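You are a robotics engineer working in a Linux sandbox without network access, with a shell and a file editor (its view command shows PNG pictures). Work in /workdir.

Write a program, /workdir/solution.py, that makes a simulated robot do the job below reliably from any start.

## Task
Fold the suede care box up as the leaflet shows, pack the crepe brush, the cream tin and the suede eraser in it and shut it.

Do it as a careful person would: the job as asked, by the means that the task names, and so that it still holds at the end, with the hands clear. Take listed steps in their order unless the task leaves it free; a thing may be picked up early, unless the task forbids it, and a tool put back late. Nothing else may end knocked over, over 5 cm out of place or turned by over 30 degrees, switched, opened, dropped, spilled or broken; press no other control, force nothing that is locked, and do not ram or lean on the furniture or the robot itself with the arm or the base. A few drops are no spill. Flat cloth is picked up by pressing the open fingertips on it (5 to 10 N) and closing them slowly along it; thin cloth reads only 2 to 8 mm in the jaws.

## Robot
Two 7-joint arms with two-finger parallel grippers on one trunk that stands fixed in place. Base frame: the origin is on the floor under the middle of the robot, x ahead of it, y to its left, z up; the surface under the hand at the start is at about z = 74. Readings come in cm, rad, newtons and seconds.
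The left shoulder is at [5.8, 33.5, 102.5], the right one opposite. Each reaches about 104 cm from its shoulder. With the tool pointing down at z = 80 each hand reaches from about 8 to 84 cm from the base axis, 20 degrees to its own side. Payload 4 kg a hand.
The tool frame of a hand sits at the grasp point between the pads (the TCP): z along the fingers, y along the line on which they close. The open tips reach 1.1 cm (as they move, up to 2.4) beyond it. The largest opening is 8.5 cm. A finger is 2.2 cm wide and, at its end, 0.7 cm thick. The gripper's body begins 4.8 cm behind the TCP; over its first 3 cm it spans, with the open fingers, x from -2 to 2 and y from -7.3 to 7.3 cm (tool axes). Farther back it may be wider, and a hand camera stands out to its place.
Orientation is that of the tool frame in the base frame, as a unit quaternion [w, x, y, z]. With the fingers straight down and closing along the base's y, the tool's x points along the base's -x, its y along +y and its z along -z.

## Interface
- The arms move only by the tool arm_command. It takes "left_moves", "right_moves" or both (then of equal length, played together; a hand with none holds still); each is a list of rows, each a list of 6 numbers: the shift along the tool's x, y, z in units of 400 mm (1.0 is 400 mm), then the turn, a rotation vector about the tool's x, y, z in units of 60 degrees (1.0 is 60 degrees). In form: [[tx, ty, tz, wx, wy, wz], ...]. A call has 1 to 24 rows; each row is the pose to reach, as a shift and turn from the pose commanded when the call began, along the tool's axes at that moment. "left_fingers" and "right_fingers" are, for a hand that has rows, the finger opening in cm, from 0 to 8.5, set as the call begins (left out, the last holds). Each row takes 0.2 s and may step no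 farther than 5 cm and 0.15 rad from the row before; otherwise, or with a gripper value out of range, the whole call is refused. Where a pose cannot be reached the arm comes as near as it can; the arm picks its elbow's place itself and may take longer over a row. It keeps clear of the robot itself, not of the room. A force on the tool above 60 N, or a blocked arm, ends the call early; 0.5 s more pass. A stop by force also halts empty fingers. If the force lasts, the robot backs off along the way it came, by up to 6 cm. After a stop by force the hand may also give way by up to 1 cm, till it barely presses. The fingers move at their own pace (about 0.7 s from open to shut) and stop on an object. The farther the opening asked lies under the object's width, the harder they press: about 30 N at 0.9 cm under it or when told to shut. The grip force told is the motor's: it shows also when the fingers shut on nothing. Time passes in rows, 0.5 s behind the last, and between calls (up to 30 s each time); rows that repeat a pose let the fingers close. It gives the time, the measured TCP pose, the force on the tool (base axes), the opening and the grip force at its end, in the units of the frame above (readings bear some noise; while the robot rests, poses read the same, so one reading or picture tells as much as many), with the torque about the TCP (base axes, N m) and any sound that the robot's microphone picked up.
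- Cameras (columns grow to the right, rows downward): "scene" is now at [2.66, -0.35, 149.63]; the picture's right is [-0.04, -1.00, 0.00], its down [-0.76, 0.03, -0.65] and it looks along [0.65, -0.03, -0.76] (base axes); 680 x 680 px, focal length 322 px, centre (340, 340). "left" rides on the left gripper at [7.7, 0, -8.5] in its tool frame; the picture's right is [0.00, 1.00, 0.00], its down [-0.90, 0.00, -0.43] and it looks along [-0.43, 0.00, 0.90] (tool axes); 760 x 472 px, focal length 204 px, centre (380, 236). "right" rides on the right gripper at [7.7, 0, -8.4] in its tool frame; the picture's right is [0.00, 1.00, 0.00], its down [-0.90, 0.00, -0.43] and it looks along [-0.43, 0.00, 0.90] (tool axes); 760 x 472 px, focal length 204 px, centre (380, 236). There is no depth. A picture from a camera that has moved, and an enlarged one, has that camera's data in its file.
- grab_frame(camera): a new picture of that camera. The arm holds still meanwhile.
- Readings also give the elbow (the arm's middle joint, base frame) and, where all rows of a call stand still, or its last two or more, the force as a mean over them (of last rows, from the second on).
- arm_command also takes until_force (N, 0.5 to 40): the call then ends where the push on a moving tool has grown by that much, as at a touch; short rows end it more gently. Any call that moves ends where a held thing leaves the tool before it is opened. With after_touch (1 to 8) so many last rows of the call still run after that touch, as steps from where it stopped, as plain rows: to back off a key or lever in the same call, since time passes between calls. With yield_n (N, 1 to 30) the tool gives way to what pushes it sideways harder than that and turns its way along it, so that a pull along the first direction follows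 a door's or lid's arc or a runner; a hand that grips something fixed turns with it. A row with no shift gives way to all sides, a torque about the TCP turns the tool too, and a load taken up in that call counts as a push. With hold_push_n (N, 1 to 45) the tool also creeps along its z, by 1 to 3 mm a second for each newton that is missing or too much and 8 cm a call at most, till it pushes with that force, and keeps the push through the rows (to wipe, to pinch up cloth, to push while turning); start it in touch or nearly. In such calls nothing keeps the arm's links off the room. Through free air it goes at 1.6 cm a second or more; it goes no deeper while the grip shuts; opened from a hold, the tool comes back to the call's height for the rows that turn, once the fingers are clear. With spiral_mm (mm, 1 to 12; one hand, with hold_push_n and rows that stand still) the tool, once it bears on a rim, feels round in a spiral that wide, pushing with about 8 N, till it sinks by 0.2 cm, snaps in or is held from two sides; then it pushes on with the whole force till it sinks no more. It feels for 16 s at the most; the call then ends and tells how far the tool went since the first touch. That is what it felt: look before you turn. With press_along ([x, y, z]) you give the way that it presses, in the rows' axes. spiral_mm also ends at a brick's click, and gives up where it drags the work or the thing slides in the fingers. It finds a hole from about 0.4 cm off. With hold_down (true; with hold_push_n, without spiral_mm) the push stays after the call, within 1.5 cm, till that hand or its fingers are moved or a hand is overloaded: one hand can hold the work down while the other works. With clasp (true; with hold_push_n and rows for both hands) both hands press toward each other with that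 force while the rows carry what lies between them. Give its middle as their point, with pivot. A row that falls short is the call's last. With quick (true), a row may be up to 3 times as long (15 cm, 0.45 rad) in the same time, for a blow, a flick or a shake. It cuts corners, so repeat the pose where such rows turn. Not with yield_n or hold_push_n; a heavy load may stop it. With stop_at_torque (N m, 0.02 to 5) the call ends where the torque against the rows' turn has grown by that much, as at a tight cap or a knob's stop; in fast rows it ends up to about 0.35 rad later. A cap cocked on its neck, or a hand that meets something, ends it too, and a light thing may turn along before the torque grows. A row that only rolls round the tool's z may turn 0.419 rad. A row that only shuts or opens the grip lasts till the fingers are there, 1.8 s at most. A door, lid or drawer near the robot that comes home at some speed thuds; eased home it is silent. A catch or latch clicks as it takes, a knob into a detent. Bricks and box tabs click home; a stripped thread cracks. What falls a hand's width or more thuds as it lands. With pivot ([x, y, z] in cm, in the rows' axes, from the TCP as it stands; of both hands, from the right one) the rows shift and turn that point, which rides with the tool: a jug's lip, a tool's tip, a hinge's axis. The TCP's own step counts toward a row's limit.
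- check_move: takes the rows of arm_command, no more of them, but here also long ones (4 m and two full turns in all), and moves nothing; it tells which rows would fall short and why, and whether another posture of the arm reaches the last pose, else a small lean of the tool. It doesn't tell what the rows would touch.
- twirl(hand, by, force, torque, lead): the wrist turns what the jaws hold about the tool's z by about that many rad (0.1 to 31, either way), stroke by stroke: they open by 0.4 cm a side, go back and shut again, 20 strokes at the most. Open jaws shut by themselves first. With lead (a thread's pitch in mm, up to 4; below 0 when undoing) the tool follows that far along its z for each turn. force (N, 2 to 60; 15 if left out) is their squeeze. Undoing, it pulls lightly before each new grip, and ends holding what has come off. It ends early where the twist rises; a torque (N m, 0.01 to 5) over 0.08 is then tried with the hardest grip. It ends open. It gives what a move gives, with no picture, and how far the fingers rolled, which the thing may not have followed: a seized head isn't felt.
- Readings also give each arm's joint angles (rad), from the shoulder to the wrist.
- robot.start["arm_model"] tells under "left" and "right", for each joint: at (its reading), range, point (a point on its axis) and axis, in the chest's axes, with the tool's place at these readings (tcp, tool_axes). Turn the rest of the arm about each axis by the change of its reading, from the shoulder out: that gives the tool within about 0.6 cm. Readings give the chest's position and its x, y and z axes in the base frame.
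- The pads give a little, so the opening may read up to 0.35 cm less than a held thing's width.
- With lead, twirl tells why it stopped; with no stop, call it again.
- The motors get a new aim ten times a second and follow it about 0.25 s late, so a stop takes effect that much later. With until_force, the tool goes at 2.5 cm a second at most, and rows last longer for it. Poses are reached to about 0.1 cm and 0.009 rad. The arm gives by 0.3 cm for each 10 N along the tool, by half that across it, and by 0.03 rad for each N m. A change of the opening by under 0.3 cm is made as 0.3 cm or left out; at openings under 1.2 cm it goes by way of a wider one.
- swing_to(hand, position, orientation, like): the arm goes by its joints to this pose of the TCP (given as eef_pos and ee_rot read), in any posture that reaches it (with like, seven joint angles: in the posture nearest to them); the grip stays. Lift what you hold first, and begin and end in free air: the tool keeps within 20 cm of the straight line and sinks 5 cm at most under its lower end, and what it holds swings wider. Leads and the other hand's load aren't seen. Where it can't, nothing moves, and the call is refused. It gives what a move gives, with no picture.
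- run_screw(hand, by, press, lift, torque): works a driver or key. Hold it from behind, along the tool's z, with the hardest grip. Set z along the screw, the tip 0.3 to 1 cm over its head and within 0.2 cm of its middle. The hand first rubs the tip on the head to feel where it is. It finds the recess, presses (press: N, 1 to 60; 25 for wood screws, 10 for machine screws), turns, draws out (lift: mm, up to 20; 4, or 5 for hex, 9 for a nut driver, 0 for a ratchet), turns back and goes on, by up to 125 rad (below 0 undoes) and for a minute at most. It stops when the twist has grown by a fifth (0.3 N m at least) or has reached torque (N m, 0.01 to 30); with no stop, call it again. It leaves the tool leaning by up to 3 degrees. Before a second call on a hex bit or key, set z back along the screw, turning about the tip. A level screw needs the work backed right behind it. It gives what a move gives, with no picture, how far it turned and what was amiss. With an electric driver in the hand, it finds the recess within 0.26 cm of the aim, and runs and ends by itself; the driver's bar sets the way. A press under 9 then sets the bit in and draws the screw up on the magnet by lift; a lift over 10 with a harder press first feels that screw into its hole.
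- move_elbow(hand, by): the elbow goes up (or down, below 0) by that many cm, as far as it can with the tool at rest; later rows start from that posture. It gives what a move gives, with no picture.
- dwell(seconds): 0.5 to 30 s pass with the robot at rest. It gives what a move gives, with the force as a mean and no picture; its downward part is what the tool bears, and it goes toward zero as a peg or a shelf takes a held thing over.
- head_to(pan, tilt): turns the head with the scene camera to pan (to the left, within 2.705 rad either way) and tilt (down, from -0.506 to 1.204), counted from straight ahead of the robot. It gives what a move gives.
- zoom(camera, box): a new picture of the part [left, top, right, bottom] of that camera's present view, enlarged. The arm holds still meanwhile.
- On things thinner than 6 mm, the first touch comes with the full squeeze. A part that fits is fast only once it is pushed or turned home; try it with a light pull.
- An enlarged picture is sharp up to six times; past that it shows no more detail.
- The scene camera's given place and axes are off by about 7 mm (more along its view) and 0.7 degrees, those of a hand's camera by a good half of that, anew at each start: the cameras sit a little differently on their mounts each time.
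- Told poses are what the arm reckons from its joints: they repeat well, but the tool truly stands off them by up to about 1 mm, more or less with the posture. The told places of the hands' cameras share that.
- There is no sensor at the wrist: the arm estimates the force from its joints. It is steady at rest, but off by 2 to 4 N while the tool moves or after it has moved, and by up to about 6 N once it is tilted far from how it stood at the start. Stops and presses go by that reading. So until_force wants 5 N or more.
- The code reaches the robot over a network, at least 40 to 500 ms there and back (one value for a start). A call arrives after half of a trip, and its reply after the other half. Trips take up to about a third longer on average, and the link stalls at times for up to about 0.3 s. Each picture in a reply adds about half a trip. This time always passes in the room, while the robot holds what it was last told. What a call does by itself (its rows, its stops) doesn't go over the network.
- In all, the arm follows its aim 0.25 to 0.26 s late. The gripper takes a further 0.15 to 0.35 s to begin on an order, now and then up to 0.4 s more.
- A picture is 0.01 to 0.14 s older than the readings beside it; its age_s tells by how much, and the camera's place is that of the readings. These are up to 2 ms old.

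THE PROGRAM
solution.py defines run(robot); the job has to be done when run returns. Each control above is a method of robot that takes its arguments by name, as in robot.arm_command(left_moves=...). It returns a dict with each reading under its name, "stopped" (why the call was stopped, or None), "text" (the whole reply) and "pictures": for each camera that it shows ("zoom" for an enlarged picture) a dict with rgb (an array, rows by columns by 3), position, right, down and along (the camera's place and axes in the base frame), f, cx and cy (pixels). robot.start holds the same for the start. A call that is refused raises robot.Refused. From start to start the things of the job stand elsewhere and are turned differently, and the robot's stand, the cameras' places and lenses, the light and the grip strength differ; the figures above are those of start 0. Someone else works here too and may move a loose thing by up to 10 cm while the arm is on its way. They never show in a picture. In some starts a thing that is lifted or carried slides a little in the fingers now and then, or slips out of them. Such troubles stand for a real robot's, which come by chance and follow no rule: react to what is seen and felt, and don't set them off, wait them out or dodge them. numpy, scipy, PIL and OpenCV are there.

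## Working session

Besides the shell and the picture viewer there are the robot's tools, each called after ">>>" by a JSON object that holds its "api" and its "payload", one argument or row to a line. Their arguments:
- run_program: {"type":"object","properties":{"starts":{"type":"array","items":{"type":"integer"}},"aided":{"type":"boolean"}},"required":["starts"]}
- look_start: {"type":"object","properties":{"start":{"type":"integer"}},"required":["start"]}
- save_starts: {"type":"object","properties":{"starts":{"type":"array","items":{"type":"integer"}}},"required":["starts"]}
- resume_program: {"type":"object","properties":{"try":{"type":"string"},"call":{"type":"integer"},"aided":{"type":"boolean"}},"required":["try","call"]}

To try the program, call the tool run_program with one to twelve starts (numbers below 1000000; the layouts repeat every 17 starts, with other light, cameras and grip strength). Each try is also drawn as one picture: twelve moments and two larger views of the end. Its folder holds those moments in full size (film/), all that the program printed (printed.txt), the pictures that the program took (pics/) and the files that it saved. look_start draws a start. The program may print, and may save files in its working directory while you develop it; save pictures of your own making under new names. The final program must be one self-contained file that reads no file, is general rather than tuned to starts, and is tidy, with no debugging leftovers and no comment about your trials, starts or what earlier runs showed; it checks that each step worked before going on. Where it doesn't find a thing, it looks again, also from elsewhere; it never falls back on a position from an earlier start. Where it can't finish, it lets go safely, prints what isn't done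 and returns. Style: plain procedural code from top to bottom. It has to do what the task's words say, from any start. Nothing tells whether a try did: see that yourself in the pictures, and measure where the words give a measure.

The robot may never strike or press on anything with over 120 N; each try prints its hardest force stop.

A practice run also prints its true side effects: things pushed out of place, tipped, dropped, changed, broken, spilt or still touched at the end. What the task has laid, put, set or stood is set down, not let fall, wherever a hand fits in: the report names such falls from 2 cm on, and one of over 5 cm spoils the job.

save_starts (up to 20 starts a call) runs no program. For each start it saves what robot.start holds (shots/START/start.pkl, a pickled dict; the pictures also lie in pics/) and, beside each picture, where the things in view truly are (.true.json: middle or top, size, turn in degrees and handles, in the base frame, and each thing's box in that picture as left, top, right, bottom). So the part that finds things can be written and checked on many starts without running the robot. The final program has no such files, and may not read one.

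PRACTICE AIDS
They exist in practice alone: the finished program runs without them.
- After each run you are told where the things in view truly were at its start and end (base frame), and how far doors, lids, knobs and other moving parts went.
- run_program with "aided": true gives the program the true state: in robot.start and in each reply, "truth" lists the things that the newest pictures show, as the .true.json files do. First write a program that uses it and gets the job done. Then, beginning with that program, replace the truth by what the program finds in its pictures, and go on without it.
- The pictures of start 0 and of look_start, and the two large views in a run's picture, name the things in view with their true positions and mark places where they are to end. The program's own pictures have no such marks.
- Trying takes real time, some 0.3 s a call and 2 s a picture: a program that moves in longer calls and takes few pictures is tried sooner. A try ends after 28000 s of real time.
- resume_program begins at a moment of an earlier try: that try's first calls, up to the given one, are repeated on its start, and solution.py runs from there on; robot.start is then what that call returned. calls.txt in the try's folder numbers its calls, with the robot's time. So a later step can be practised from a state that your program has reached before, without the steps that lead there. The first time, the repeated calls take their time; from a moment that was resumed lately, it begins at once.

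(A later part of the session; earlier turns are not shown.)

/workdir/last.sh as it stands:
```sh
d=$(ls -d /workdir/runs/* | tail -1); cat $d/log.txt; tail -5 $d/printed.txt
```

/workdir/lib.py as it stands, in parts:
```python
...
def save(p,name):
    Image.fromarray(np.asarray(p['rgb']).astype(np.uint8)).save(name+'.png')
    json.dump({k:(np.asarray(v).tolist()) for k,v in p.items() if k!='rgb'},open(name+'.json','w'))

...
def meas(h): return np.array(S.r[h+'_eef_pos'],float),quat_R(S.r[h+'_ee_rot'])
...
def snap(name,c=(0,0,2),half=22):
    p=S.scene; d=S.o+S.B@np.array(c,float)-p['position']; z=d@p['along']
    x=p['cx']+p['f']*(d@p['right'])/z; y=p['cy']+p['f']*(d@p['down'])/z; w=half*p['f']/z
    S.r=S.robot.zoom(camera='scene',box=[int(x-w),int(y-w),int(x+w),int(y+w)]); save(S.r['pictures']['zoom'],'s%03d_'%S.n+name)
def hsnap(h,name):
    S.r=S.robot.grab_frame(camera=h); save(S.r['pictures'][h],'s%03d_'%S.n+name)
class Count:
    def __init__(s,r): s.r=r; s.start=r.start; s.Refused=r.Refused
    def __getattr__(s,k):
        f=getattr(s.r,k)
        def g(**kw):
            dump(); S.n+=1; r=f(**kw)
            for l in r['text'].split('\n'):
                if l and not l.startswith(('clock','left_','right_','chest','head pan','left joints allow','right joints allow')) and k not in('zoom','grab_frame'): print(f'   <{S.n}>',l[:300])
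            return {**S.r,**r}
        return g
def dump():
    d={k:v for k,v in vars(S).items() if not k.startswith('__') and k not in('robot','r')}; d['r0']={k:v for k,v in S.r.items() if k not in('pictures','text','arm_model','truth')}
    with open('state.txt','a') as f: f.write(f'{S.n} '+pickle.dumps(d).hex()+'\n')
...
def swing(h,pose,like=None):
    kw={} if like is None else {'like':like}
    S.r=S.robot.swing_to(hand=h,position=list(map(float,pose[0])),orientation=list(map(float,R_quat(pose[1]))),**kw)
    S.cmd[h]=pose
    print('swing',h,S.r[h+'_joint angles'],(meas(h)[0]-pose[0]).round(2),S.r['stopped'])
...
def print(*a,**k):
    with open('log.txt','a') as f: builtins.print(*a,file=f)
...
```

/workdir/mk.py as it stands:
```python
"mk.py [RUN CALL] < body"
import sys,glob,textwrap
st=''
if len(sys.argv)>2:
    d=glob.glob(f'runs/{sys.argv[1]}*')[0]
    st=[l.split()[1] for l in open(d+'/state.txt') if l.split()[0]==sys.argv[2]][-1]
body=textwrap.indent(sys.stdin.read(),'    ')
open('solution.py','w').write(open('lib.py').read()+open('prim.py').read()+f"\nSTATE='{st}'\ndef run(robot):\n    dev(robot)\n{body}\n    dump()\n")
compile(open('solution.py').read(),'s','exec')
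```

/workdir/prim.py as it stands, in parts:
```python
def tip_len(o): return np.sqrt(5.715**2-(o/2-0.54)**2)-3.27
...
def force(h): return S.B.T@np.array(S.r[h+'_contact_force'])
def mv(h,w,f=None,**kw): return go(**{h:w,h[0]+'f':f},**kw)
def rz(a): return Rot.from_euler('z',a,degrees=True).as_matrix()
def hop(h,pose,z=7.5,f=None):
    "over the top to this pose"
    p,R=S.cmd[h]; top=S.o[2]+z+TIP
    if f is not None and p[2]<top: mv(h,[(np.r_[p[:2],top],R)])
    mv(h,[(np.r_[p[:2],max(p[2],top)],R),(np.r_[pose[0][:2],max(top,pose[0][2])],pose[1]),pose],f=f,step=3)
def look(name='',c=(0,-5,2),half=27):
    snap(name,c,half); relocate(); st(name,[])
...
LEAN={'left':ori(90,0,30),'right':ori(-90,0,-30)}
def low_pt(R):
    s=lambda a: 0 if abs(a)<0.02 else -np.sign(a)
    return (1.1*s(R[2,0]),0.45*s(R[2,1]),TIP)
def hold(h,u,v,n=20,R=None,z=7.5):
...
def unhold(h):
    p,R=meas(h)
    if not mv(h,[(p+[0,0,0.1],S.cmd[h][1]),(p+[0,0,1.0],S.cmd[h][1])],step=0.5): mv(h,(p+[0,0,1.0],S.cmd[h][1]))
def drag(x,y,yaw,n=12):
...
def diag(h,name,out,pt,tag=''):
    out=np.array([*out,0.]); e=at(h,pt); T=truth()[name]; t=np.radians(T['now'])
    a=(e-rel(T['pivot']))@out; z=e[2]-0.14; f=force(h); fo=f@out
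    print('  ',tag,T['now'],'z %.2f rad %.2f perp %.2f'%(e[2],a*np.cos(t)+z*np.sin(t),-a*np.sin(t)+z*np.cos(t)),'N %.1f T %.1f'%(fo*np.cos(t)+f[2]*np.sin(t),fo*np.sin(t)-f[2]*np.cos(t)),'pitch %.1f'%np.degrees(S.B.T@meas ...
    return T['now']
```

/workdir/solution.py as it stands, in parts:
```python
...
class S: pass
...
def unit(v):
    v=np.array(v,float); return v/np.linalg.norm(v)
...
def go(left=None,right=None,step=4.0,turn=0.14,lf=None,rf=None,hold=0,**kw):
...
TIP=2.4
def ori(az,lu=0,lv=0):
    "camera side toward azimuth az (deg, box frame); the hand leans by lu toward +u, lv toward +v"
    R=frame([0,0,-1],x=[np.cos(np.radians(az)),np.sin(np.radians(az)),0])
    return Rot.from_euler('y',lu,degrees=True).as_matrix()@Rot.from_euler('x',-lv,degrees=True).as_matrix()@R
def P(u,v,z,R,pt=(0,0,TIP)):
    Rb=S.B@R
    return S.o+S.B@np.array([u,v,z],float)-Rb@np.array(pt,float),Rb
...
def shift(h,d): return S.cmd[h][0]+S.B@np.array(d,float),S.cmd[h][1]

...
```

View /workdir/v/a.png

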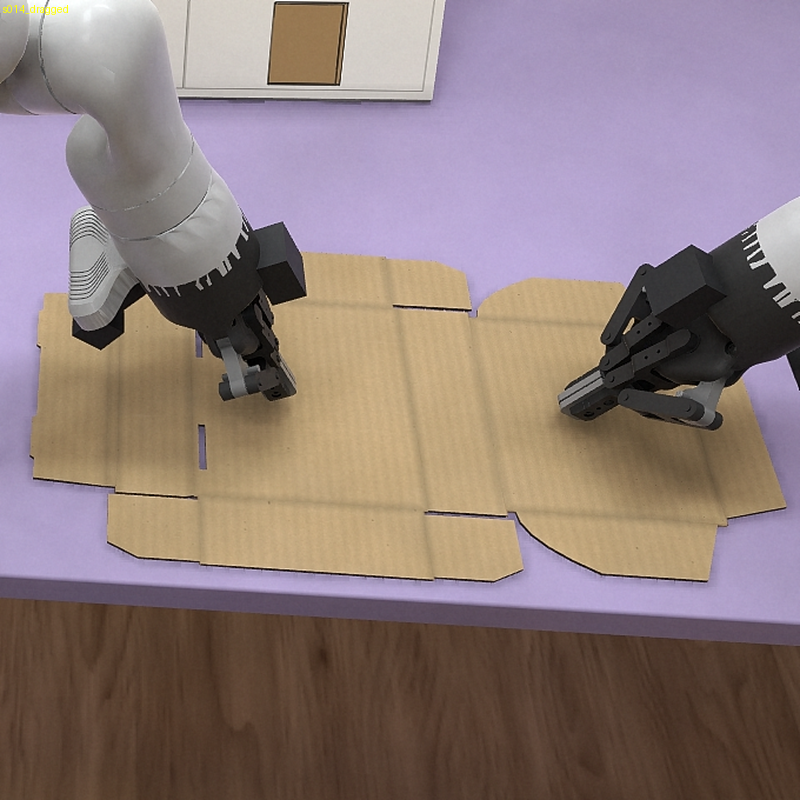

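```bash
cd /workdir && for r in 014 015 016; do echo "== $r"; sed -n '/^def run/,$p' runs/${r}_start2/solution.py | cut -c1-230; cat runs/${r}_start2/log.txt | cut -c1-110 | tail -22; done
```

```text
== 014
def run(robot):
    dev(robot,4)
    hold('left',4,1,22,lean=35)
    h='right'
    for op,lean,d,k,top in ((4,5,0.7,1.0,24),(4,5,0.5,1.0,24),(4,5,0.7,1.3,24),(4,5,1.0,1.0,24),(4,5,0.7,1.0,48)):
        R=ori(-90,-lean); pt=(0,op/2,tip_len(op)); b=rel(truth()['suede care box']['centre'])[0]
        W=lambda a,z,t=0: P(b-8.65-a,-0.5,z,ori(-90,-lean+k*np.degrees(t)),pt); r=5.12
        hop(h,W(r+1.0,1.2),z=3,f=op)
        mv(h,[W(r+0.9,-0.06),W(r-d,-0.06)],step=0.4); print('CASE',op,lean,d,k,'E',at(h,pt).round(2),force(h).round(0),truth()['right side']['now'])
        A=np.arange(4,top+.1,4)
        for c in np.array_split(A,len(A)//2):
            mv(h,[W((r-d)*np.cos(t),-0.03+(r-d)*np.sin(t)+min(t,0.25),t) for t in np.radians(c)],step=0.6,hold=2); e=at(h,pt); t=np.radians(truth()['right side']['now'])
            a=rel(truth()['right side']['pivot'])[0]-e[0]; z=e[2]-0.14; f=S.B.T@S.r['right_mean force']
            print('  ',c[-1],truth()['right side']['now'],'rad %.2f perp %.2f'%(a*np.cos(t)+z*np.sin(t),-a*np.sin(t)+z*np.cos(t)),'N %.1f T %.1f'%(-f[0]*np.cos(t)+f[2]*np.sin(t),-f[0]*np.sin(t)-f[2]*np.cos(t)))
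        S.r=S.robot.zoom(camera='right',box=[380,215,480,285]); save(S.r['pictures']['zoom'],'s%03d'%S.n); snap('a')
        mv(h,shift(h,[-2,0,0.5]),step=1); st('release',[])
CASE 4 5 0.5 1.0 E [-13.27  -0.49   0.03] [-2. -1. -0.] 1.7
   8.0 3.3 rad 5.00 perp 0.36 N -0.3 T -0.1
   16.0 3.3 rad 4.94 perp 1.11 N -0.5 T -0.6
   24.0 3.3 rad 4.74 perp 1.66 N -0.6 T 0.0
[30] release: Sn=3.3 | box [ 0.6 -0.1  0.1] -178.0 t0
CASE 4 5 0.7 1.3 E [-12.53  -0.46   0.04] [-0. -1.  1.] 3.6
   8.0 4.3 rad 5.08 perp 0.27 N 0.8 T -0.2
   16.0 3.7 rad 5.03 perp 1.08 N 0.7 T -0.2
   24.0 2.7 rad 4.79 perp 1.91 N -0.7 T -2.4
[39] release: Sn=1.5 | box [ 1.3 -0.2  0.1] -179.0 t0
CASE 4 5 1.0 1.0 E [-11.55  -0.45   0.01] [-1. -1.  1.] 1.7
   8.0 4.2 rad 5.09 perp 0.19 N 1.1 T -0.7
   16.0 4.2 rad 5.03 perp 0.90 N -0.9 T -0.6
   24.0 4.2 rad 4.87 perp 1.43 N -1.2 T -0.4
[48] release: Sn=4.2 | box [ 2.3 -0.4  0.1] -179.0 t0
CASE 4 5 0.7 1.0 E [-10.85  -0.47   0.03] [-2. -2.  2.] 2.6
   8.0 4.3 rad 5.08 perp 0.30 N -1.2 T -0.2
   16.0 4.3 rad 4.99 perp 0.99 N 0.1 T -0.2
   24.0 4.2 rad 4.81 perp 1.61 N -1.6 T -0.9
   32.0 4.2 rad 4.59 perp 2.13 N -0.0 T 0.7
   40.0 4.2 rad 4.17 perp 2.69 N 1.2 T -0.7
   <57> right hand out of reach, approached as far as the arm can: row 2 (row 2: joint 6 at its end (1 is at t
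== 015
def run(robot):
    dev(robot,4)
    hold('left',4,1,22,lean=35)
    h='right'
    for op,lean,d,k,top in ((4,9,0.6,1.0,32),):
        R=ori(-90,-lean); pt=(0,op/2,tip_len(op)); b=rel(truth()['suede care box']['centre'])[0]
        W=lambda a,z,t=0: P(b-8.65-a,-0.5,z,ori(-90,-lean+k*np.degrees(t)),pt); r=5.12
        hop(h,W(r+1.0,1.2),z=3,f=op)
        mv(h,[W(r+0.9,-0.06),W(r-d,-0.06)],step=0.4); print('CASE',op,lean,d,k,'E',at(h,pt).round(2),force(h).round(0),truth()['right side']['now'])
        A=np.arange(4,top+.1,4)
        for c in [[0]]+np.array_split(A,len(A)):
            mv(h,[W((r-d)*np.cos(t),-0.03+(r-d)*np.sin(t)+min(t,0.25),t) for t in np.radians(c)],step=0.6,hold=2); e=at(h,pt); t=np.radians(truth()['right side']['now'])
            a=rel(truth()['right side']['pivot'])[0]-e[0]; z=e[2]-0.14; f=force(h)
            print('  ',c[-1],truth()['right side']['now'],'rad %.2f perp %.2f'%(a*np.cos(t)+z*np.sin(t),-a*np.sin(t)+z*np.cos(t)),'N %.1f T %.1f'%(-f[0]*np.cos(t)+f[2]*np.sin(t),-f[0]*np.sin(t)-f[2]*np.cos(t)),S.r['right_opening']
            if c[-1]%8==0: S.r=S.robot.zoom(camera='right',box=[385,232,435,262]); save(S.r['pictures']['zoom'],'s%03d'%S.n)
        mv(h,shift(h,[-2,0,0.5]),step=1); st('release',[])
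[10] hold:  | box [-0.  -0.1  0.1] -178.0 t0 | l [4.11 0.18 0.87] F[-1.  1. 17.] o0.0
CASE 4 9 0.6 1.0 E [-13.61  -0.54   0.04] [-6. -0.  6.] -0.0
   0 -0.0 rad 5.00 perp -0.10 N 6.0 T -6.7 4.1
   4.0 1.6 rad 5.01 perp -0.09 N 5.3 T -0.3 4.1
   8.0 5.0 rad 5.02 perp -0.06 N 6.3 T 1.2 4.1
   12.0 0.2 rad 4.58 perp 0.92 N -0.2 T -0.9 4.03
   16.0 0.2 rad 4.51 perp 1.30 N -1.1 T -0.4 4.03
   20.0 0.2 rad 4.41 perp 1.58 N 1.1 T 0.5 4.03
   24.0 0.2 rad 4.32 perp 1.90 N -0.3 T 0.2 4.03
   28.0 0.2 rad 4.19 perp 2.17 N 0.7 T 0.3 4.03
   32.0 0.2 rad 4.03 perp 2.44 N 0.2 T 0.0 4.03
[28] release:  | box [ 0.1 -0.1  0.1] -178.0 t0
== 016
def run(robot):
    dev(robot,4)
    hold('left',4,1,24,lean=25)
    h='right'; r=5.12; d=0.8
    A=(-1.1,-0.6,TIP); Bp=(1.1,-0.6,TIP)
    def W(a,z,yaw,spin,out=0,pt=A,v=0.5): return P(-8.65-a,v,z,rz(-yaw)@ori(-90,-out,-spin),pt)
    def rep(t): print(t,truth()['right side']['now'],at(h,A).round(2),at(h,Bp).round(2),force(h).round(0),rel(truth()['suede care box']['centre']).round(1))
    hop(h,W(r+1,1.2,12,0),z=3,f=0)
    mv(h,[W(r+0.9,-0.06,12,0),W(r-d,-0.06,12,0)],step=0.4); rep('in')
    mv(h,W(r-d,0.3,12,0),step=0.4); rep('up')
    mv(h,W(r-d,0.9,12,16),step=0.4); rep('spin')
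    mv(h,W(r-d,0.9,-8,16,8),step=0.4); rep('yaw')
    snap('a',(-13,0,1),7)
    for a in (15,20,30,40,50,60):
        t=np.radians(a)
        mv(h,W((r-d)*np.cos(t),0.2+(r-d)*np.sin(t),-8,16,8),step=0.5); rep(a)
    snap('b',(-13,0,1),7)
    for a,w in ((70,0),(35,0),(90,0),(55,0),(90,20),(55,10),(105,0),(65,0),(116,0),(75,10)):
        t=np.radians(a); q=3.6
        mv(h,W(q*np.cos(t)+0.14*np.sin(t),0.14+q*np.sin(t)-0.14*np.cos(t),0,16,8,Bp,-1.5),step=0.8); rep(a)
        if w: S.r=S.robot.dwell(seconds=w); rep('dwell')
    snap('c',(-9,0,1),12)
up 0.4 [-13.58   0.48   0.03] [-14.04  -1.67   0.05] [-8. -2. -1.] [-0.  -0.1  0.1]
spin -0.0 [-12.91   0.47   0.9 ] [-13.36  -1.6    0.3 ] [ 1. -1.  0.] [ 0.1 -0.1  0.1]
yaw -0.0 [-12.95   0.48   1.  ] [-12.58  -1.61   0.41] [ 2. -0.  4.] [ 0.1 -0.1  0.1]
15 -0.0 [-12.83   0.44   1.3 ] [-12.46  -1.64   0.71] [ 0. -3. -0.] [ 0.1 -0.1  0.1]
20 -0.0 [-12.72   0.5    1.66] [-12.35  -1.59   1.07] [ 1. -1.  0.] [ 0.1 -0.1  0.1]
30 -0.0 [-12.38   0.43   2.35] [-12.01  -1.66   1.76] [ 1. -2. -0.] [ 0.1 -0.1  0.1]
40 -0.0 [-11.97   0.47   2.98] [-11.6   -1.62   2.39] [ 0. -1. -0.] [ 0.1 -0.1  0.1]
50 -0.0 [-11.43   0.42   3.52] [-11.06  -1.66   2.93] [ 0. -3.  0.] [ 0.1 -0.1  0.1]
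60 -0.0 [-10.82   0.46   3.87] [-10.45  -1.62   3.28] [-1. -2.  0.] [ 0.1 -0.1  0.1]
70 0.0 [-10.04   0.46   4.13] [-9.98 -1.65  3.53] [ 2. -2.  1.] [ 0.1 -0.1  0.1]
35 0.0 [-11.79   0.59   2.67] [-11.71  -1.53   2.07] [-1. -3. -1.] [ 0.1 -0.1  0.1]
90 0.0 [-8.84  0.54  4.35] [-8.76 -1.58  3.75] [ 1. -2.  1.] [ 0.1 -0.1  0.1]
55 0.0 [-10.9    0.5    3.58] [-10.82  -1.61   2.98] [ 4. -0.  1.] [ 0.1 -0.1  0.1]
90 0.0 [-8.9   0.52  4.33] [-8.82 -1.59  3.73] [ 2. -2.  1.] [ 0.1 -0.1  0.1]
dwell 0.0 [-8.89  0.55  4.36] [-8.81 -1.56  3.76] [ 2. -2.  0.] [ 0.1 -0.1  0.1]
55 0.0 [-10.89   0.6    3.64] [-10.81  -1.52   3.04] [ 3. -2. -0.] [ 0.1 -0.1  0.1]
dwell 0.0 [-10.93   0.55   3.65] [-10.85  -1.56   3.05] [ 2. -1.  0.] [ 0.1 -0.1  0.1]
105 0.0 [-7.88  0.56  4.21] [-7.8  -1.55  3.61] [ 1. -0.  1.] [ 0.1 -0.1  0.1]
65 0.0 [-10.4    0.51   3.94] [-10.32  -1.6    3.34] [ 0. -1.  1.] [ 0.1 -0.1  0.1]
116 0.0 [-7.26  0.5   3.97] [-7.18 -1.61  3.37] [ 1. -0.  1.] [ 0.1 -0.1  0.1]
75 0.0 [-9.78  0.58  4.19] [-9.71 -1.53  3.59] [ 2. -2.  2.] [ 0.1 -0.1  0.1]
dwell 0.0 [-9.79  0.59  4.14] [-9.71 -1.53  3.54] [ 1. -0.  1.] [ 0.1 -0.1  0.1]
```

```bash
cd /workdir && cat >> prim.py <<'E'
def other(h): return 'left' if h=='right' else 'right'
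def about(axis,deg): return Rot.from_rotvec(np.radians(deg)*unit(axis)).as_matrix()
def lift_edge(h,hinge,out,r,R,N=24,to=45,z=7.5,log=None,roll=0,name=None,tilt=4):
    hinge=np.array([*hinge,0.]); out=np.array([*out,0.]); along=np.cross([0,0,1],out)
    pt=(-1.1*np.sign(R[:,0]@out),0,TIP)
    W=lambda a,z,k=0: P(*(hinge+a*out)[:2],z,about(along,tilt*k)@about(out,roll*k)@R,pt)
    hop(h,W(r+1.0,1.2),z=z,f=0 if S.r[h+'_opening']>0.3 else None)
    f0=force(h); d=N/20
    g=other(h); stay=S.cmd[g]
    go(**{h:[W(r+0.9,-0.15),W(r,-0.15),W(r-d,-0.15)],g:[stay,stay,shift(g,out*N/45)]},step=0.4)
    for i in range(3):
        f=force(h)-f0; n=f@out-0.3*max(f[2],0)
        if n>N-2: break
        d+=min((N-n)/13,1); mv(h,W(r-d,-0.15),step=0.4)
    if name: diag(h,name,out[:2],pt,'d=%.2f'%d)
    arc=[W(r*np.cos(t)-d*np.interp(t,[0.3,0.8],[1,0.5]),0.1+r*np.sin(t),np.clip((t-0.04)/0.16,0,1)) for t in np.radians([2,4,6,8,10,12,15,18,22,28,35,to])]
    for i in range(0,12,log or 12):
        mv(h,arc[i:i+(log or 12)],step=1)
        if name: diag(h,name,out[:2],pt)
    mv(h,shift(h,out*4),step=1); st('lifted',[g])
E
python3 mk.py 021 3 <<'E'
drag(59.5,-14,0)
look('dragged')
hold('left',3,0,42); lift_edge('right',(-8.65,0),(-1,0),5.12,ori(0),log=2,name='right side'); unhold('left'); look('near')
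hold('left',-3,0,42); lift_edge('right',(8.65,0),(1,0),5.12,ori(0),log=2,name='left side',roll=15); unhold('left'); look('far')
R=ori(90,-15,40)
hold('left',3,-21,42,R); lift_edge('right',(-8.2,-21),(-1,0),4.3,ori(0),log=3,name='right lid wing',roll=-15); unhold('left'); look('near wing',(0,-20,0),15)
hold('left',-3,-21,42,R); lift_edge('right',(8.2,-21),(1,0),4.3,ori(0),log=3,name='left lid wing',roll=15); unhold('left'); look('far wing',(0,-20,0),15)
hold('left',0,-20,42,R); lift_edge('right',(0,-27.07),(0,-1),4.26,ori(-90),log=3,name='lid flap',roll=15); unhold('left'); look('flap')
E
sed -i "s/T=truth()\[name\]; t/T=truth().get(name,{'now':-1,'pivot':S.o}); t/" prim.py solution.py
```

```text
(no output)
```

>>> {"api": "resume_program", "payload": {
  "try": "021_start2",
  "call": 3,
  "aided": true
}}

```text
start 2: the program ran to its end; ended at 202 s after 106 calls; force stops 2, the hardest at 69 N; side effects: none; picture: runs/023_start2/film.png
truly, at the start (base frame, cm): suede care box middle [63.0, -13.6, 74.1], turned -178.0 degrees; crepe brush middle [66.3, 24.7, 75.3], turned -1.0 degrees; suede care box inside top [63.0, -13.8, 74.3], turned -178.0 degrees; cream tin middle [63.1, 11.5, 75.1], turned 102.0 degrees; suede eraser middle [53.3, 9.9, 74.9], turned 9.0 degrees; suede care box right back ear middle [52.1, -24.1, 74.1], turned to 0.0 degrees (shut 90.0, open 0.0); suede care box right side middle [51.8, -14.0, 74.1], turned to -0.0 degrees (shut 90.0, open 0.0); suede care box right lid wing middle [53.4, -34.2, 74.1], turned to 0.0 degrees (shut 90.0, open 0.0); suede care box back wall middle [63.3, -23.9, 74.1], turned to -0.0 degrees (shut 90.0, open 0.0); suede care box right front ear middle [51.5, -3.7, 74.1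], turned to -0.0 degrees (shut 90.0, open 0.0); suede care box lid middle [63.6, -33.6, 74.1], turned to 0.0 degrees (shut 90.0, open 0.0); suede care box front wall middle [62.7, -3.4, 74.1], turned to -0.0 degrees (shut 90.0, open 0.0); suede care box wall top middle [62.6, -0.5, 74.1], turned to -0.0 degrees (shut 90.0, open 0.0); suede care box left back ear middle [74.5, -23.5, 74.1], turned to 0.0 degrees (shut 90.0, open 0.0); suede care box lid flap middle [63.8, -42.8, 74.1], turned to 0.0 degrees (shut 90.0, open 0.0); suede care box left side middle [74.2, -13.3, 74.1], turned to -0.0 degrees (shut 90.0, open 0.0)
truly, at the end (base frame, cm): suede care box middle [62.3, -10.7, 74.2], turned 170.0 degrees; crepe brush middle [66.3, 24.7, 75.3], turned -1.0 degrees; suede care box inside top [62.3, -10.9, 74.3], turned 170.0 degrees; cream tin middle [62.9, 12.0, 75.1], turned 99.0 degrees; suede eraser middle [53.3, 9.9, 74.9], turned 9.0 degrees; suede care box lid middle [59.0, -30.3, 74.1], turned to 0.0 degrees (shut 90.0, open 0.0); suede care box lid flap middle [57.4, -39.5, 74.2], turned to 0.0 degrees (shut 90.0, open 0.0); suede care box right lid wing middle [48.9, -29.0, 74.2], turned to 0.1 degrees (shut 90.0, open 0.0); suede care box left lid wing middle [68.9, -32.3, 74.2], turned to 0.1 degrees (shut 90.0, open 0.0); suede care box back wall middle [60.6, -20.8, 74.2], turned to -0.0 degrees (shut 90.0, open 0.0); suede care box right back ear middle [49.5, -18.9, 74.2], turned to 0.0 degrees (shut 90.0, open 0.0); suede care box left back ear middle [71.6, -22.6, 74.2], turned to 0.1 degrees (shut 90.0, open 0.0); suede care box right side middle [51.2, -8.8, 74.2], turned to 0.8 degrees (shut 90.0, open 0.0); suede care box left side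 middle [73.3, -12.6, 74.2], turned to 0.1 degrees (shut 90.0, open 0.0); suede care box front wall middle [64.0, -0.6, 74.2], turned to 0.0 degrees (shut 90.0, open 0.0); pincushion middle [59.0, -81.0, 75.5], turned -90.0 degrees
truly, parts that move: suede care box right back ear turns from 90 (shut) to 0 (open) degrees: 0 at the start, 0 to 0 on the way, 0 at the end; suede care box right side turns from 90 (shut) to 0 (open) degrees: -0 at the start, -0 to 1.9 on the way, 0.8 at the end; suede care box right lid wing turns from 90 (shut) to 0 (open) degrees: 0 at the start, 0 to 0.3 on the way, 0.1 at the end; suede care box back wall turns from 90 (shut) to 0 (open) degrees: -0 at the start, -0 to -0 on the way, -0 at the end; suede care box right front ear turns from 90 (shut) to 0 (open) degrees: -0 at the start, -0 to -0 on the way, 0 at the end; suede care box lid turns from 90 (shut) to 0 (open) degrees: 0 at the start, 0 to 0 on the way, 0 at the end; suede care box front wall turns from 90 (shut) to 0 (open) degrees: -0 at the start, -0 to -0 on the way, 0 at the end; suede care box wall top turns from 90 (shut) to 0 (open) degrees: -0 at the start, -0 to -0 on the way, 0 at the end
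```

```bash
cd /workdir && sh last.sh | cut -c1-200
```

```text
[6] hold:  | box [ 0.  -0.1  0.1] -178.0 t0 | l [0.04 1.99 0.8 ] F[0. 0. 8.] o0.0
[10] hold:  | box [ 0.  -0.1  0.1] -178.0 t0 | r [ -0.03 -17.     0.8 ] F[ 1. -2. 14.] o0.0
[11] dragged:  | box [0.9 0.  0.1] -180.0 t0 | l [0.54 2.21 0.8 ] F[5. 2. 8.] o0.0 | r [  0.41 -17.16   0.82] F[ 9. -2. 12.] o0.0
  moved [0.77 0.05] 0.2 now (60.3-13.9j) 0.2
[14] dragged:  | box [ 0.  -0.1  0.2] -180.0 t0
[19] hold:  | box [ 0.1 -0.1  0.1] -180.0 t0 | l [ 3.13 -1.01  0.81] F[ 0.  1. 38.] o0.0
   <21> stops so far: 1
   <21> stopped in row 10 (left hand): the arm was blocked; the commanded pose is now the measured one
   <22> stops so far: 1
   <23> stops so far: 1
   <24> stops so far: 1
   d=4.20 -0.0 z 0.00 rad 5.17 perp -0.14 N 6.1 T -7.1 pitch 0.3
   <25> stops so far: 1
    1.9 z 0.24 rad 5.06 perp -0.07 N 3.3 T 2.3 pitch -0.3
   <26> stops so far: 1
    0.9 z 0.78 rad 5.09 perp 0.56 N -1.0 T 0.3 pitch -2.4
   <27> stops so far: 1
    0.9 z 1.19 rad 5.07 perp 0.97 N -1.7 T -0.3 pitch -3.9
   <28> stops so far: 1
    0.9 z 1.73 rad 5.01 perp 1.51 N 0.6 T 0.5 pitch -3.9
   <29> stops so far: 1
    0.9 z 2.47 rad 5.40 perp 2.25 N -0.4 T -1.1 pitch -4.0
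   <30> stops so far: 1
    0.9 z 3.79 rad 5.76 perp 3.56 N -1.3 T -0.3 pitch -4.0
   <31> stops so far: 1
[31] lifted: Sn=0.9 | box [ 4.2 -0.4  0.1] 179.0 t0 | l [ 3.26 -1.    0.86] F[ 4. -1.  2.] o0.0
   <32> stops so far: 1
  moved [ 4.15 -0.34] -1.6 now (64.4-14.3j) -1.4
[33] near: Sn=0.9 | box [-0.  -0.   0.2] 179.0 t0
   <34> stops so far: 1
   <35> stops so far: 1
   <36> stops so far: 1
   <37> stops so far: 1
   <38> stops so far: 2
   <38> stopped in row 1 (left hand): the arm was blocked; the commanded pose is now the measured one
   <39> stops so far: 2
[39] hold: Sn=0.9 | box [ 0.2 -0.1  0.1] 179.0 t0 | l [-2.72 -1.1   0.82] F[-3.  3.  9.] o0.0
   <40> stops so far: 3
   <40> stopped in row 12 (right hand): the arm was blocked (hand on the other arm); the commanded pose is now the measured one
   <41> stops so far: 4
   <41> stopped in row 21 (right hand): the arm was blocked (hand on the other arm); the commanded pose is now the measured one
   <42> stops so far: 5
   <42> stopped in row 19 (right hand): the arm was blocked (hand on the other arm); the commanded pose is now the measured one
   <43> stops so far: 6
   <43> stopped in row 17 (right hand): the arm was blocked (hand on the other arm); the commanded pose is now the measured one
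   <44> stops so far: 7, the hardest at 62 N
   <44> stopped in row 12 (left hand): the force on the tool passed its limit at 62 N (the readings are from after the stop) (hand on the other arm); the commanded pose is now the measured one
   d=4.20 0.0 z 4.33 rad -10.02 perp 4.19 N -3.9 T -2.2 pitch -0.4
   <45> stops so far: 8, the hardest at 69 N
   <45> stopped in row 6 (left hand): the force on the tool passed its limit at 69 N (the readings are from after the stop) (hand on the other arm); the commanded pose is now the measured one
    0.1 z 3.65 rad -8.12 perp 3.53 N -1.0 T -3.1 pitch 1.3
   <46> stops so far: 8, the hardest at 69 N
    0.1 z 0.76 rad -5.07 perp 0.63 N 0.1 T -0.3 pitch -4.0
   <47> stops so far: 8, the hardest at 69 N
    0.1 z 1.03 rad -5.18 perp 0.90 N 0.7 T 0.7 pitch -5.4
   <48> stops so far: 8, the hardest at 69 N
    0.1 z 1.66 rad -5.23 perp 1.52 N 0.9 T -0.6 pitch -5.3
   <49> stops so far: 8, the hardest at 69 N
    0.1 z 2.48 rad -4.73 perp 2.34 N 1.1 T -1.0 pitch -5.3
   <50> stops so far: 8, the hardest at 69 N
    0.1 z 3.61 rad -4.37 perp 3.48 N 0.8 T -1.5 pitch -5.2
   <51> right hand out of reach, approached as far as the arm can: row 1 (row 1: joint 4 at its end (1 is at the shoulder); short by 0.8 cm and 0.0 rad)
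   <51> stops so far: 8, the hardest at 69 N
[51] lifted: Sn=0.8 | box [6.  4.4 0.1] 177.0 t0 | l [5.58 3.39 0.93] F[-1. -1.  2.] o0.0
   <52> left hand out of reach, approached as far as the arm can: row 2 (row 2: joint 4 at its end (1 is at the shoulder); short by 0.7 cm and 0.0 rad)
   <52> stops so far: 8, the hardest at 69 N
   <53> stops so far: 8, the hardest at 69 N
  moved [6.12 4.4 ] -1.9 now (70.6-10j) -3.3
[54] far: Sn=0.8 | box [0.  0.  0.2] 177.0 t0
   <55> left hand out of reach, approached as far as the arm can: row 8 (row 8: joint 4 at its end (1 is at the shoulder); short by 1.2 cm and 0.035 rad)
   <55> stops so far: 9, the hardest at 69 N
   <55> stopped in row 8 (right hand): the arm was blocked; the commanded pose is now the measured one
   <56> left hand out of reach, approached as far as the arm can: row 13 (row 13: joint 4 at its end (1 is at the shoulder); short by 0.6 cm and 0.017 rad)
   <56> stops so far: 9, the hardest at 69 N
   <57> stops so far: 9, the hardest at 69 N
   <58> stops so far: 9, the hardest at 69 N
   <59> stops so far: 9, the hardest at 69 N
   <60> stops so far: 9, the hardest at 69 N
[60] hold: Sn=0.8 | box [0.  0.  0.2] 177.0 t0 | l [  2.12 -14.95   0.97] F[-3.  3. 15.] o0.0
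   <61> right hand out of reach, approached as far as the arm can: row 2 (row 2: joint 4 at its end (1 is at the shoulder); short by 0.9 cm and 0.0 rad)
   <61> stops so far: 9, the hardest at 69 N
   <62> stops so far: 9, the hardest at 69 N
   <63> stops so far: 10, the hardest at 69 N
   <63> stopped in row 11 (right hand): the arm was blocked (hand on the other arm); the commanded pose is now the measured one
   <64> stops so far: 11, the hardest at 69 N
   <64> stopped in row 24 (right hand): the arm was blocked (hand on the other arm); the commanded pose is now the measured one
   <65> stops so far: 12, the hardest at 69 N
   <65> stopped in row 24 (right hand): the arm was blocked (hand on the other arm); the commanded pose is now the measured one
   <66> stops so far: 12, the hardest at 69 N
   d=4.20 0.3 z 0.32 rad -7.84 perp 0.22 N -2.4 T -7.7 pitch -1.5
   <67> stops so far: 12, the hardest at 69 N
    0.3 z 0.42 rad -7.63 perp 0.32 N -0.1 T -1.5 pitch -2.4
   <68> stops so far: 12, the hardest at 69 N
    0.3 z 0.86 rad -7.68 perp 0.76 N -2.3 T -0.7 pitch -4.4
   <69> stops so far: 12, the hardest at 69 N
    0.3 z 1.64 rad -7.57 perp 1.54 N -0.3 T -1.1 pitch -4.4
   <70> stops so far: 12, the hardest at 69 N
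    0.3 z 3.05 rad -6.79 perp 2.94 N -2.9 T -0.9 pitch -4.4
   <71> stops so far: 12, the hardest at 69 N
[71] lifted: Sn=0.8 | box [-6.5 -5.   0.2] 173.0 t0 | l [ -4.81 -19.8    1.05] F[ 3. -1.  2.] o0.0
   <72> stops so far: 12, the hardest at 69 N
  moved [-6.6 -5. ] -3.8 now (63.8-14.6j) -7.1
[73] near wing: Sn=0.8 | box [0.  0.  0.2] 173.0 t0
   <74> stops so far: 13, the hardest at 69 N
   <74> stopped in row 9 (left hand): the arm was blocked (hand on the other arm); the commanded pose is now the measured one
   <75> stops so far: 13, the hardest at 69 N
   <76> stops so far: 13, the hardest at 69 N
   <77> stops so far: 13, the hardest at 69 N
   <78> stops so far: 14, the hardest at 69 N
   <78> stopped in row 2 (left hand): the arm was blocked (hand on the other arm); the commanded pose is now the measured one
   <79> stops so far: 14, the hardest at 69 N
[79] hold: Sn=0.8 | box [-1.1  0.2  0.2] 174.0 t0 | l [  0.43 -21.15   1.  ] F[-0.  1.  7.] o0.0
   <80> stops so far: 14, the hardest at 69 N
   <81> stops so far: 14, the hardest at 69 N
   <82> stops so far: 14, the hardest at 69 N
   <83> stops so far: 14, the hardest at 69 N
   <84> stops so far: 14, the hardest at 69 N
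   d=4.20 0.0 z 0.09 rad 4.26 perp -0.05 N 9.2 T -2.6 pitch 0.8
   <85> stops so far: 14, the hardest at 69 N
    0.0 z 0.37 rad 3.65 perp 0.23 N 1.2 T 0.2 pitch -1.7
   <86> stops so far: 14, the hardest at 69 N
    0.0 z 0.80 rad 3.55 perp 0.66 N 0.2 T -0.9 pitch -3.8
   <87> stops so far: 14, the hardest at 69 N
    0.0 z 1.44 rad 3.68 perp 1.30 N 0.1 T 0.0 pitch -3.8
   <88> stops so far: 14, the hardest at 69 N
    0.0 z 2.93 rad 4.42 perp 2.79 N 1.8 T -0.1 pitch -3.8
   <89> stops so far: 14, the hardest at 69 N
[89] lifted: Sn=0.8 | box [-3.5  0.4  0.2] 173.0 t0 | l [  0.67 -21.48   1.  ] F[-3. -1.  7.] o0.0
   <90> stops so far: 14, the hardest at 69 N
  moved [-3.5   0.38] -0.2 now (60.3-13.8j) -7.3
[91] far wing: Sn=0.8 | box [-0.   0.   0.2] 173.0 t0
   <92> stops so far: 14, the hardest at 69 N
   <93> stops so far: 14, the hardest at 69 N
   <94> stops so far: 14, the hardest at 69 N
   <95> stops so far: 14, the hardest at 69 N
   <96> stops so far: 15, the hardest at 69 N
   <96> stopped in row 2 (left hand): the arm was blocked; the commanded pose is now the measured one
   <97> stops so far: 15, the hardest at 69 N
[97] hold: Sn=0.8 | box [ 0.3 -0.2  0.2] 173.0 t0 | l [  0.73 -21.1    1.01] F[-1.  2.  6.] o0.0
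   <98> stops so far: 15, the hardest at 69 N
   <99> stops so far: 15, the hardest at 69 N
   <100> stops so far: 15, the hardest at 69 N
   <101> stops so far: 15, the hardest at 69 N
   <102> stops so far: 15, the hardest at 69 N
   d=4.03 -0.0 z -0.02 rad 4.29 perp -0.16 N 12.6 T -4.5 pitch 0.7
   <103> stops so far: 15, the hardest at 69 N
    6.1 z 0.46 rad 4.19 perp -0.13 N 8.3 T 2.4 pitch -0.8
   <104> stops so far: 15, the hardest at 69 N
    9.3 z 0.88 rad 4.20 perp 0.06 N 8.9 T 2.2 pitch -3.4
   <105> stops so far: 15, the hardest at 69 N
    0.0 z 1.70 rad 3.64 perp 1.56 N 0.5 T -1.0 pitch -3.9
   <106> stops so far: 15, the hardest at 69 N
    0.0 z 3.21 rad 4.31 perp 3.07 N 1.5 T 0.2 pitch -3.9
   <107> stops so far: 15, the hardest at 69 N
[107] lifted: Sn=0.8 | box [1.5 3.3 0.2] 170.0 t0 | l [  1.06 -21.4    0.99] F[2. 1. 9.] o0.0
   <108> stops so far: 15, the hardest at 69 N
  moved [1.54 3.35] -2.2 now (62.3-10.7j) -9.5
[109] flap: Sn=0.8 | box [ 0.  -0.   0.2] 170.0 t0
```

```bash
cd /workdir && python3 - <<'E'
s=open('lib.py').read()
s=s.replace("('clock','left_'","('stops so','clock','left_'")
s=s.replace("            return {**S.r,**r}","            if r.get('stopped') and ('blocked' in r['text'] or 'passed its limit' in r['text']) or 'out of reach' in r['text']: raise Abort\n            return {**S.r,**r}")
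s=s.replace("class Count:","class Abort(Exception): pass\nclass Count:")
open('lib.py','w').write(s)
s=open('mk.py').read()
s=s.replace("sys.stdin.read(),'    ')","sys.stdin.read(),'        ')").replace("\\n{body}\\n    dump()","\\n    try:\\n{body}\\n    except Abort: snap('abort',(0,-5,5),30)\\n    dump()")
open('mk.py','w').write(s)
E
cat >> prim.py <<'E'
def press(h,u,v,n=40,R=None,z=7.5,brace=(0,0)):
    R=LEAN[h] if R is None else R
    hop(h,P(u,v,0.2,R,low_pt(R)),z=z,f=0 if S.r[h+'_opening']>0.3 else None)
    way=S.cmd[h][1].T@S.B@unit([*brace,-1])
    S.r=S.robot.arm_command(**{h+'_moves':[[0]*6]*10},hold_push_n=n,press_along=list(map(float,way)),hold_down=True)
    st('press',[h])
def unpress(h):
    up=S.cmd[h][1].T@[0,0,1/40]
    S.r=S.robot.arm_command(**{h+'_moves':[[*(up*k),0,0,0] for k in np.linspace(.5,4.5,9)]})
    S.cmd[h]=meas(h); st('unpress',[h])
def lift_edge(h,hinge,out,r,R,N=24,to=45,z=7.5,log=None,name=None,walk=False):
    hinge=np.array([*hinge,0.]); out=np.array([*out,0.]); along=np.cross([0,0,1],out)
    op=7 if walk else 0; sy=np.sign(R[:,1]@along); sx=-1.1*np.sign(R[:,0]@out)
    A,Bp=[(sx,k*sy*(op/2+0.25),tip_len(op)) for k in(1,-1)] if walk else [(sx,0,TIP)]*2
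    def W(a,z,pt,roll=0,yaw=0,tilt=0): return P(*(hinge+a*out+along*pt[1]*sy)[:2],z,rz(yaw)@about(along,tilt)@about(out,roll)@R,pt)
    y=4 if walk else 0
    hop(h,W(r+1.0,1.2,A,0,y),z=z,f=op if abs(S.r[h+'_opening']-op)>0.3 else None)
    f0=force(h); d=N/17
    mv(h,[W(r+0.9,-0.15,A,-0.5,y),W(r,-0.15,A,-0.5,y),W(r-d,-0.15,A,-0.5,y,N/15)],step=0.4)
    for i in range(2):
        f=force(h)-f0; n=f@out-0.3*max(f[2],0)
        if n>N-2: break
        d+=min((N-n)/13,0.6); mv(h,W(r-d,-0.15,A,-0.5,y,N/15),step=0.4)
    diag(h,name,out[:2],A,'d=%.2f'%d)
    if walk:
        mv(h,W(r-d,0.7,A,5,y,2),step=0.3); diag(h,name,out[:2],A,'A up')
        mv(h,W(r-d,0.05,Bp,5,-y,2),turn=0.03); diag(h,name,out[:2],Bp,'B in')
        arc=[W(r*np.cos(t)-d*np.interp(t,[0.3,0.8],[1,0.6]),r*np.sin(t)-0.5,Bp,5,-y,3) for t in np.radians([10,14,18,24,32,to])]
    else: arc=[W(r*np.cos(t)-d*np.interp(t,[0.3,0.8],[1,0.5]),0.1+r*np.sin(t),A,0,0,3) for t in np.radians([4,8,12,18,28,to])]
    for i in range(0,6,log or 12):
        mv(h,arc[i:i+(log or 12)],step=0.4); diag(h,name,out[:2],Bp)
    mv(h,shift(h,out*4),step=1)
E
python3 mk.py 023 14 <<'E'
press('left',3,0,42,brace=(-.2,0)); lift_edge('right',(-8.65,0),(-1,0),5.12,ori(0),log=1,name='right side'); unpress('left'); look('near')
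press('left',-3,0,35,brace=(.2,0)); lift_edge('right',(8.65,-1),(1,0),5.12,ori(0),N=15,log=1,name='left side',walk=True); unpress('left'); look('far',(0,-20,0),15)
R=ori(90,-15,40)
press('left',3,-21,35,R,brace=(-.2,0)); lift_edge('right',(-8.2,-21),(-1,0),4.3,ori(0),N=15,log=2,name='right lid wing',walk=True); unpress('left'); look('near wing',(0,-20,0),15)
press('left',-3,-21,42,R,brace=(.2,0)); lift_edge('right',(8.2,-21),(1,0),4.3,ori(0),log=2,name='left lid wing'); unpress('left'); look('far wing',(0,-20,0),15)
press('left',0,-20,35,R,brace=(0,-.2)); lift_edge('right',(0,-27.07),(0,-1),4.26,ori(-90),N=15,log=2,name='lid flap',walk=True); unpress('left'); look('flap')
E
```

```text
(no output)
```

>>> {"api": "resume_program", "payload": {
  "try": "023_start2",
  "call": 14,
  "aided": true
}}

```text
start 2: the program ran to its end; ended at 68 s after 20 calls; force stops 0; side effects: care box is still touched; picture: runs/024_start2/film.png
truly, at the start (base frame, cm): suede care box middle [63.0, -13.6, 74.1], turned -178.0 degrees; crepe brush middle [66.3, 24.7, 75.3], turned -1.0 degrees; suede care box inside top [63.0, -13.8, 74.3], turned -178.0 degrees; cream tin middle [63.1, 11.5, 75.1], turned 102.0 degrees; suede eraser middle [53.3, 9.9, 74.9], turned 9.0 degrees; suede care box right back ear middle [52.1, -24.1, 74.1], turned to 0.0 degrees (shut 90.0, open 0.0); suede care box right side middle [51.8, -14.0, 74.1], turned to -0.0 degrees (shut 90.0, open 0.0); suede care box right lid wing middle [53.4, -34.2, 74.1], turned to 0.0 degrees (shut 90.0, open 0.0); suede care box back wall middle [63.3, -23.9, 74.1], turned to -0.0 degrees (shut 90.0, open 0.0); suede care box right front ear middle [51.5, -3.7, 74.1], turned to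 -0.0 degrees (shut 90.0, open 0.0); suede care box lid middle [63.6, -33.6, 74.1], turned to 0.0 degrees (shut 90.0, open 0.0); suede care box front wall middle [62.7, -3.4, 74.1], turned to -0.0 degrees (shut 90.0, open 0.0); suede care box wall top middle [62.6, -0.5, 74.1], turned to -0.0 degrees (shut 90.0, open 0.0); suede care box left back ear middle [74.5, -23.5, 74.1], turned to 0.0 degrees (shut 90.0, open 0.0); suede care box lid flap middle [63.8, -42.8, 74.1], turned to 0.0 degrees (shut 90.0, open 0.0); suede care box left side middle [74.2, -13.3, 74.1], turned to -0.0 degrees (shut 90.0, open 0.0)
truly, at the end (base frame, cm): suede care box middle [64.2, -14.2, 74.1], turned 179.0 degrees; crepe brush middle [66.3, 24.7, 75.3], turned -1.0 degrees; suede care box inside top [64.2, -14.3, 74.3], turned 179.0 degrees; cream tin middle [63.1, 11.5, 75.1], turned 102.0 degrees; suede eraser middle [53.3, 9.9, 74.9], turned 9.0 degrees; suede care box right side middle [53.0, -13.9, 74.4], turned to 4.5 degrees (shut 90.0, open 0.0); suede care box front wall middle [64.4, -3.9, 74.2], turned to 0.0 degrees (shut 90.0, open 0.0); suede care box back wall middle [63.9, -24.4, 74.2], turned to 0.0 degrees (shut 90.0, open 0.0); suede care box right front ear middle [53.2, -3.7, 74.4], turned to 0.0 degrees (shut 90.0, open 0.0); suede care box wall top middle [64.5, -1.1, 74.2], turned to -0.0 degrees (shut 90.0, open 0.0); suede care box right back ear middle [52.8, -24.1, 74.4], turned to 0.1 degrees (shut 90.0, open 0.0); suede care box left side middle [75.4, -14.4, 74.2], turned to 0.1 degrees (shut 90.0, open 0.0); suede care box inner wall middle [64.6, 1.8, 74.2], turned to -0.0 degrees (shut 90.0, open 0.0); suede care box left front ear middle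 [75.6, -4.2, 74.2], turned to 0.1 degrees (shut 90.0, open 0.0); suede care box left back ear middle [75.1, -24.6, 74.2], turned to 0.1 degrees (shut 90.0, open 0.0); suede care box lid middle [63.7, -34.1, 74.1], turned to -0.0 degrees (shut 90.0, open 0.0)
truly, parts that move: suede care box right back ear turns from 90 (shut) to 0 (open) degrees: 0 at the start, 0 to 0.1 on the way, 0.1 at the end; suede care box right side turns from 90 (shut) to 0 (open) degrees: -0 at the start, -0 to 13.7 on the way, 4.5 at the end; suede care box right lid wing turns from 90 (shut) to 0 (open) degrees: 0 at the start, 0 to 0 on the way, 0 at the end; suede care box back wall turns from 90 (shut) to 0 (open) degrees: -0 at the start, -0 to -0 on the way, 0 at the end; suede care box right front ear turns from 90 (shut) to 0 (open) degrees: -0 at the start, -0 to -0 on the way, 0 at the end; suede care box lid turns from 90 (shut) to 0 (open) degrees: 0 at the start, 0 to 0 on the way, -0 at the end; suede care box front wall turns from 90 (shut) to 0 (open) degrees: -0 at the start, -0 to 0.1 on the way, 0 at the end; suede care box wall top turns from 90 (shut) to 0 (open) degrees: -0 at the start, -0 to -0 on the way, -0 at the end
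```

```bash
cd /workdir && sh last.sh | cut -c1-260
```

```text
[16] press:  | box [ 0.  -0.1  0.1] -180.0 t0 | l [ 3.   -0.99  0.74] F[-6. 12. 44.] o0.0
   d=2.32 -0.0 z -0.00 rad 5.15 perp -0.14 N 23.3 T -13.7 pitch 0.1
    0.4 z 0.01 rad 5.13 perp -0.16 N 16.1 T -0.5 pitch -1.1
    4.7 z 0.42 rad 5.11 perp -0.13 N 15.0 T 0.8 pitch -1.3
    7.8 z 0.69 rad 5.07 perp -0.14 N 17.2 T 3.1 pitch -1.1
    13.7 z 1.20 rad 5.06 perp -0.14 N 16.4 T 5.7 pitch -1.1
    4.5 z 2.49 rad 3.94 perp 2.04 N -1.6 T -0.5 pitch -2.7
    4.5 z 3.70 rad 3.86 perp 3.27 N -1.4 T -0.3 pitch -2.9
[28] unpress: Sn=4.5 | box [-0.3 -0.1  0.2] -180.0 t0 | l [ 2.14 -0.9   1.24] F[ 0. -0. -1.] o0.0
  moved [-0.25 -0.06] -0.3 now (60-14j) -0.0
[29] near: Sn=4.5 | box [-0.   0.   0.2] -180.0 t0
[31] press: Sn=4.5 | box [ 0.4 -0.3  0.1] 180.0 t0 | l [-2.51 -1.3   0.78] F[-11.   7.  34.] o0.0
   <33> stopped in row 9 (right hand): the arm was blocked (hand on the other arm); the commanded pose is now the measured one
```

```bash
cd /workdir && python3 mk.py <<'E'
json.dump(S.r['truth'],open('truth0.json','w'))
like=[-0.04,0.51,-0.6,1.49,0.19,1.18,-1.5]
swing('left',(np.array([32,52,100.]),ori(90)),like)
swing('right',(np.array([32,-56,100.]),ori(-90)),like)
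S.r=S.robot.head_to(pan=-0.15,tilt=0.93)
S.r=S.robot.grab_frame(camera='scene'); S.scene={k:v for k,v in S.r['pictures']['scene'].items() if k!='rgb'}; save(S.r['pictures']['scene'],'wide')
json.dump(S.r['truth'],open('truth1.json','w'))
look('blank',(0,-6,0),32)
json.dump([*S.o,*S.B[:,0]],open('pose.json','w'))
c=S.o+S.B@[0,-6,0]
for i,(az,lu,lv,d) in enumerate(((-90,-10,15,(-3,5)),(0,-25,0,(-9,0)),(90,-10,-15,(-3,-5)))):
    mv('right',(c+[*d,17],ori(az,lu,lv))); hsnap('right','view')
mv('right',(c+[-5,0,10],ori(0,-15,0)))
for R,d in((ori(-90,-10,-25),(-6,0,0)),(ori(-90),(0,-5,0))):
    hold('right',0,-5,10,S.B.T@R); p=meas('right')[0]; o=S.o
    mv('right',shift('right',S.B.T@d),step=1,hold=2); q=meas('right')[0]; f=S.r['right_mean force']; unhold('right'); look('dragged')
    print('DRAG',(q-p).round(2),(S.o-o).round(2),f)
E
```

```text
(no output)
```

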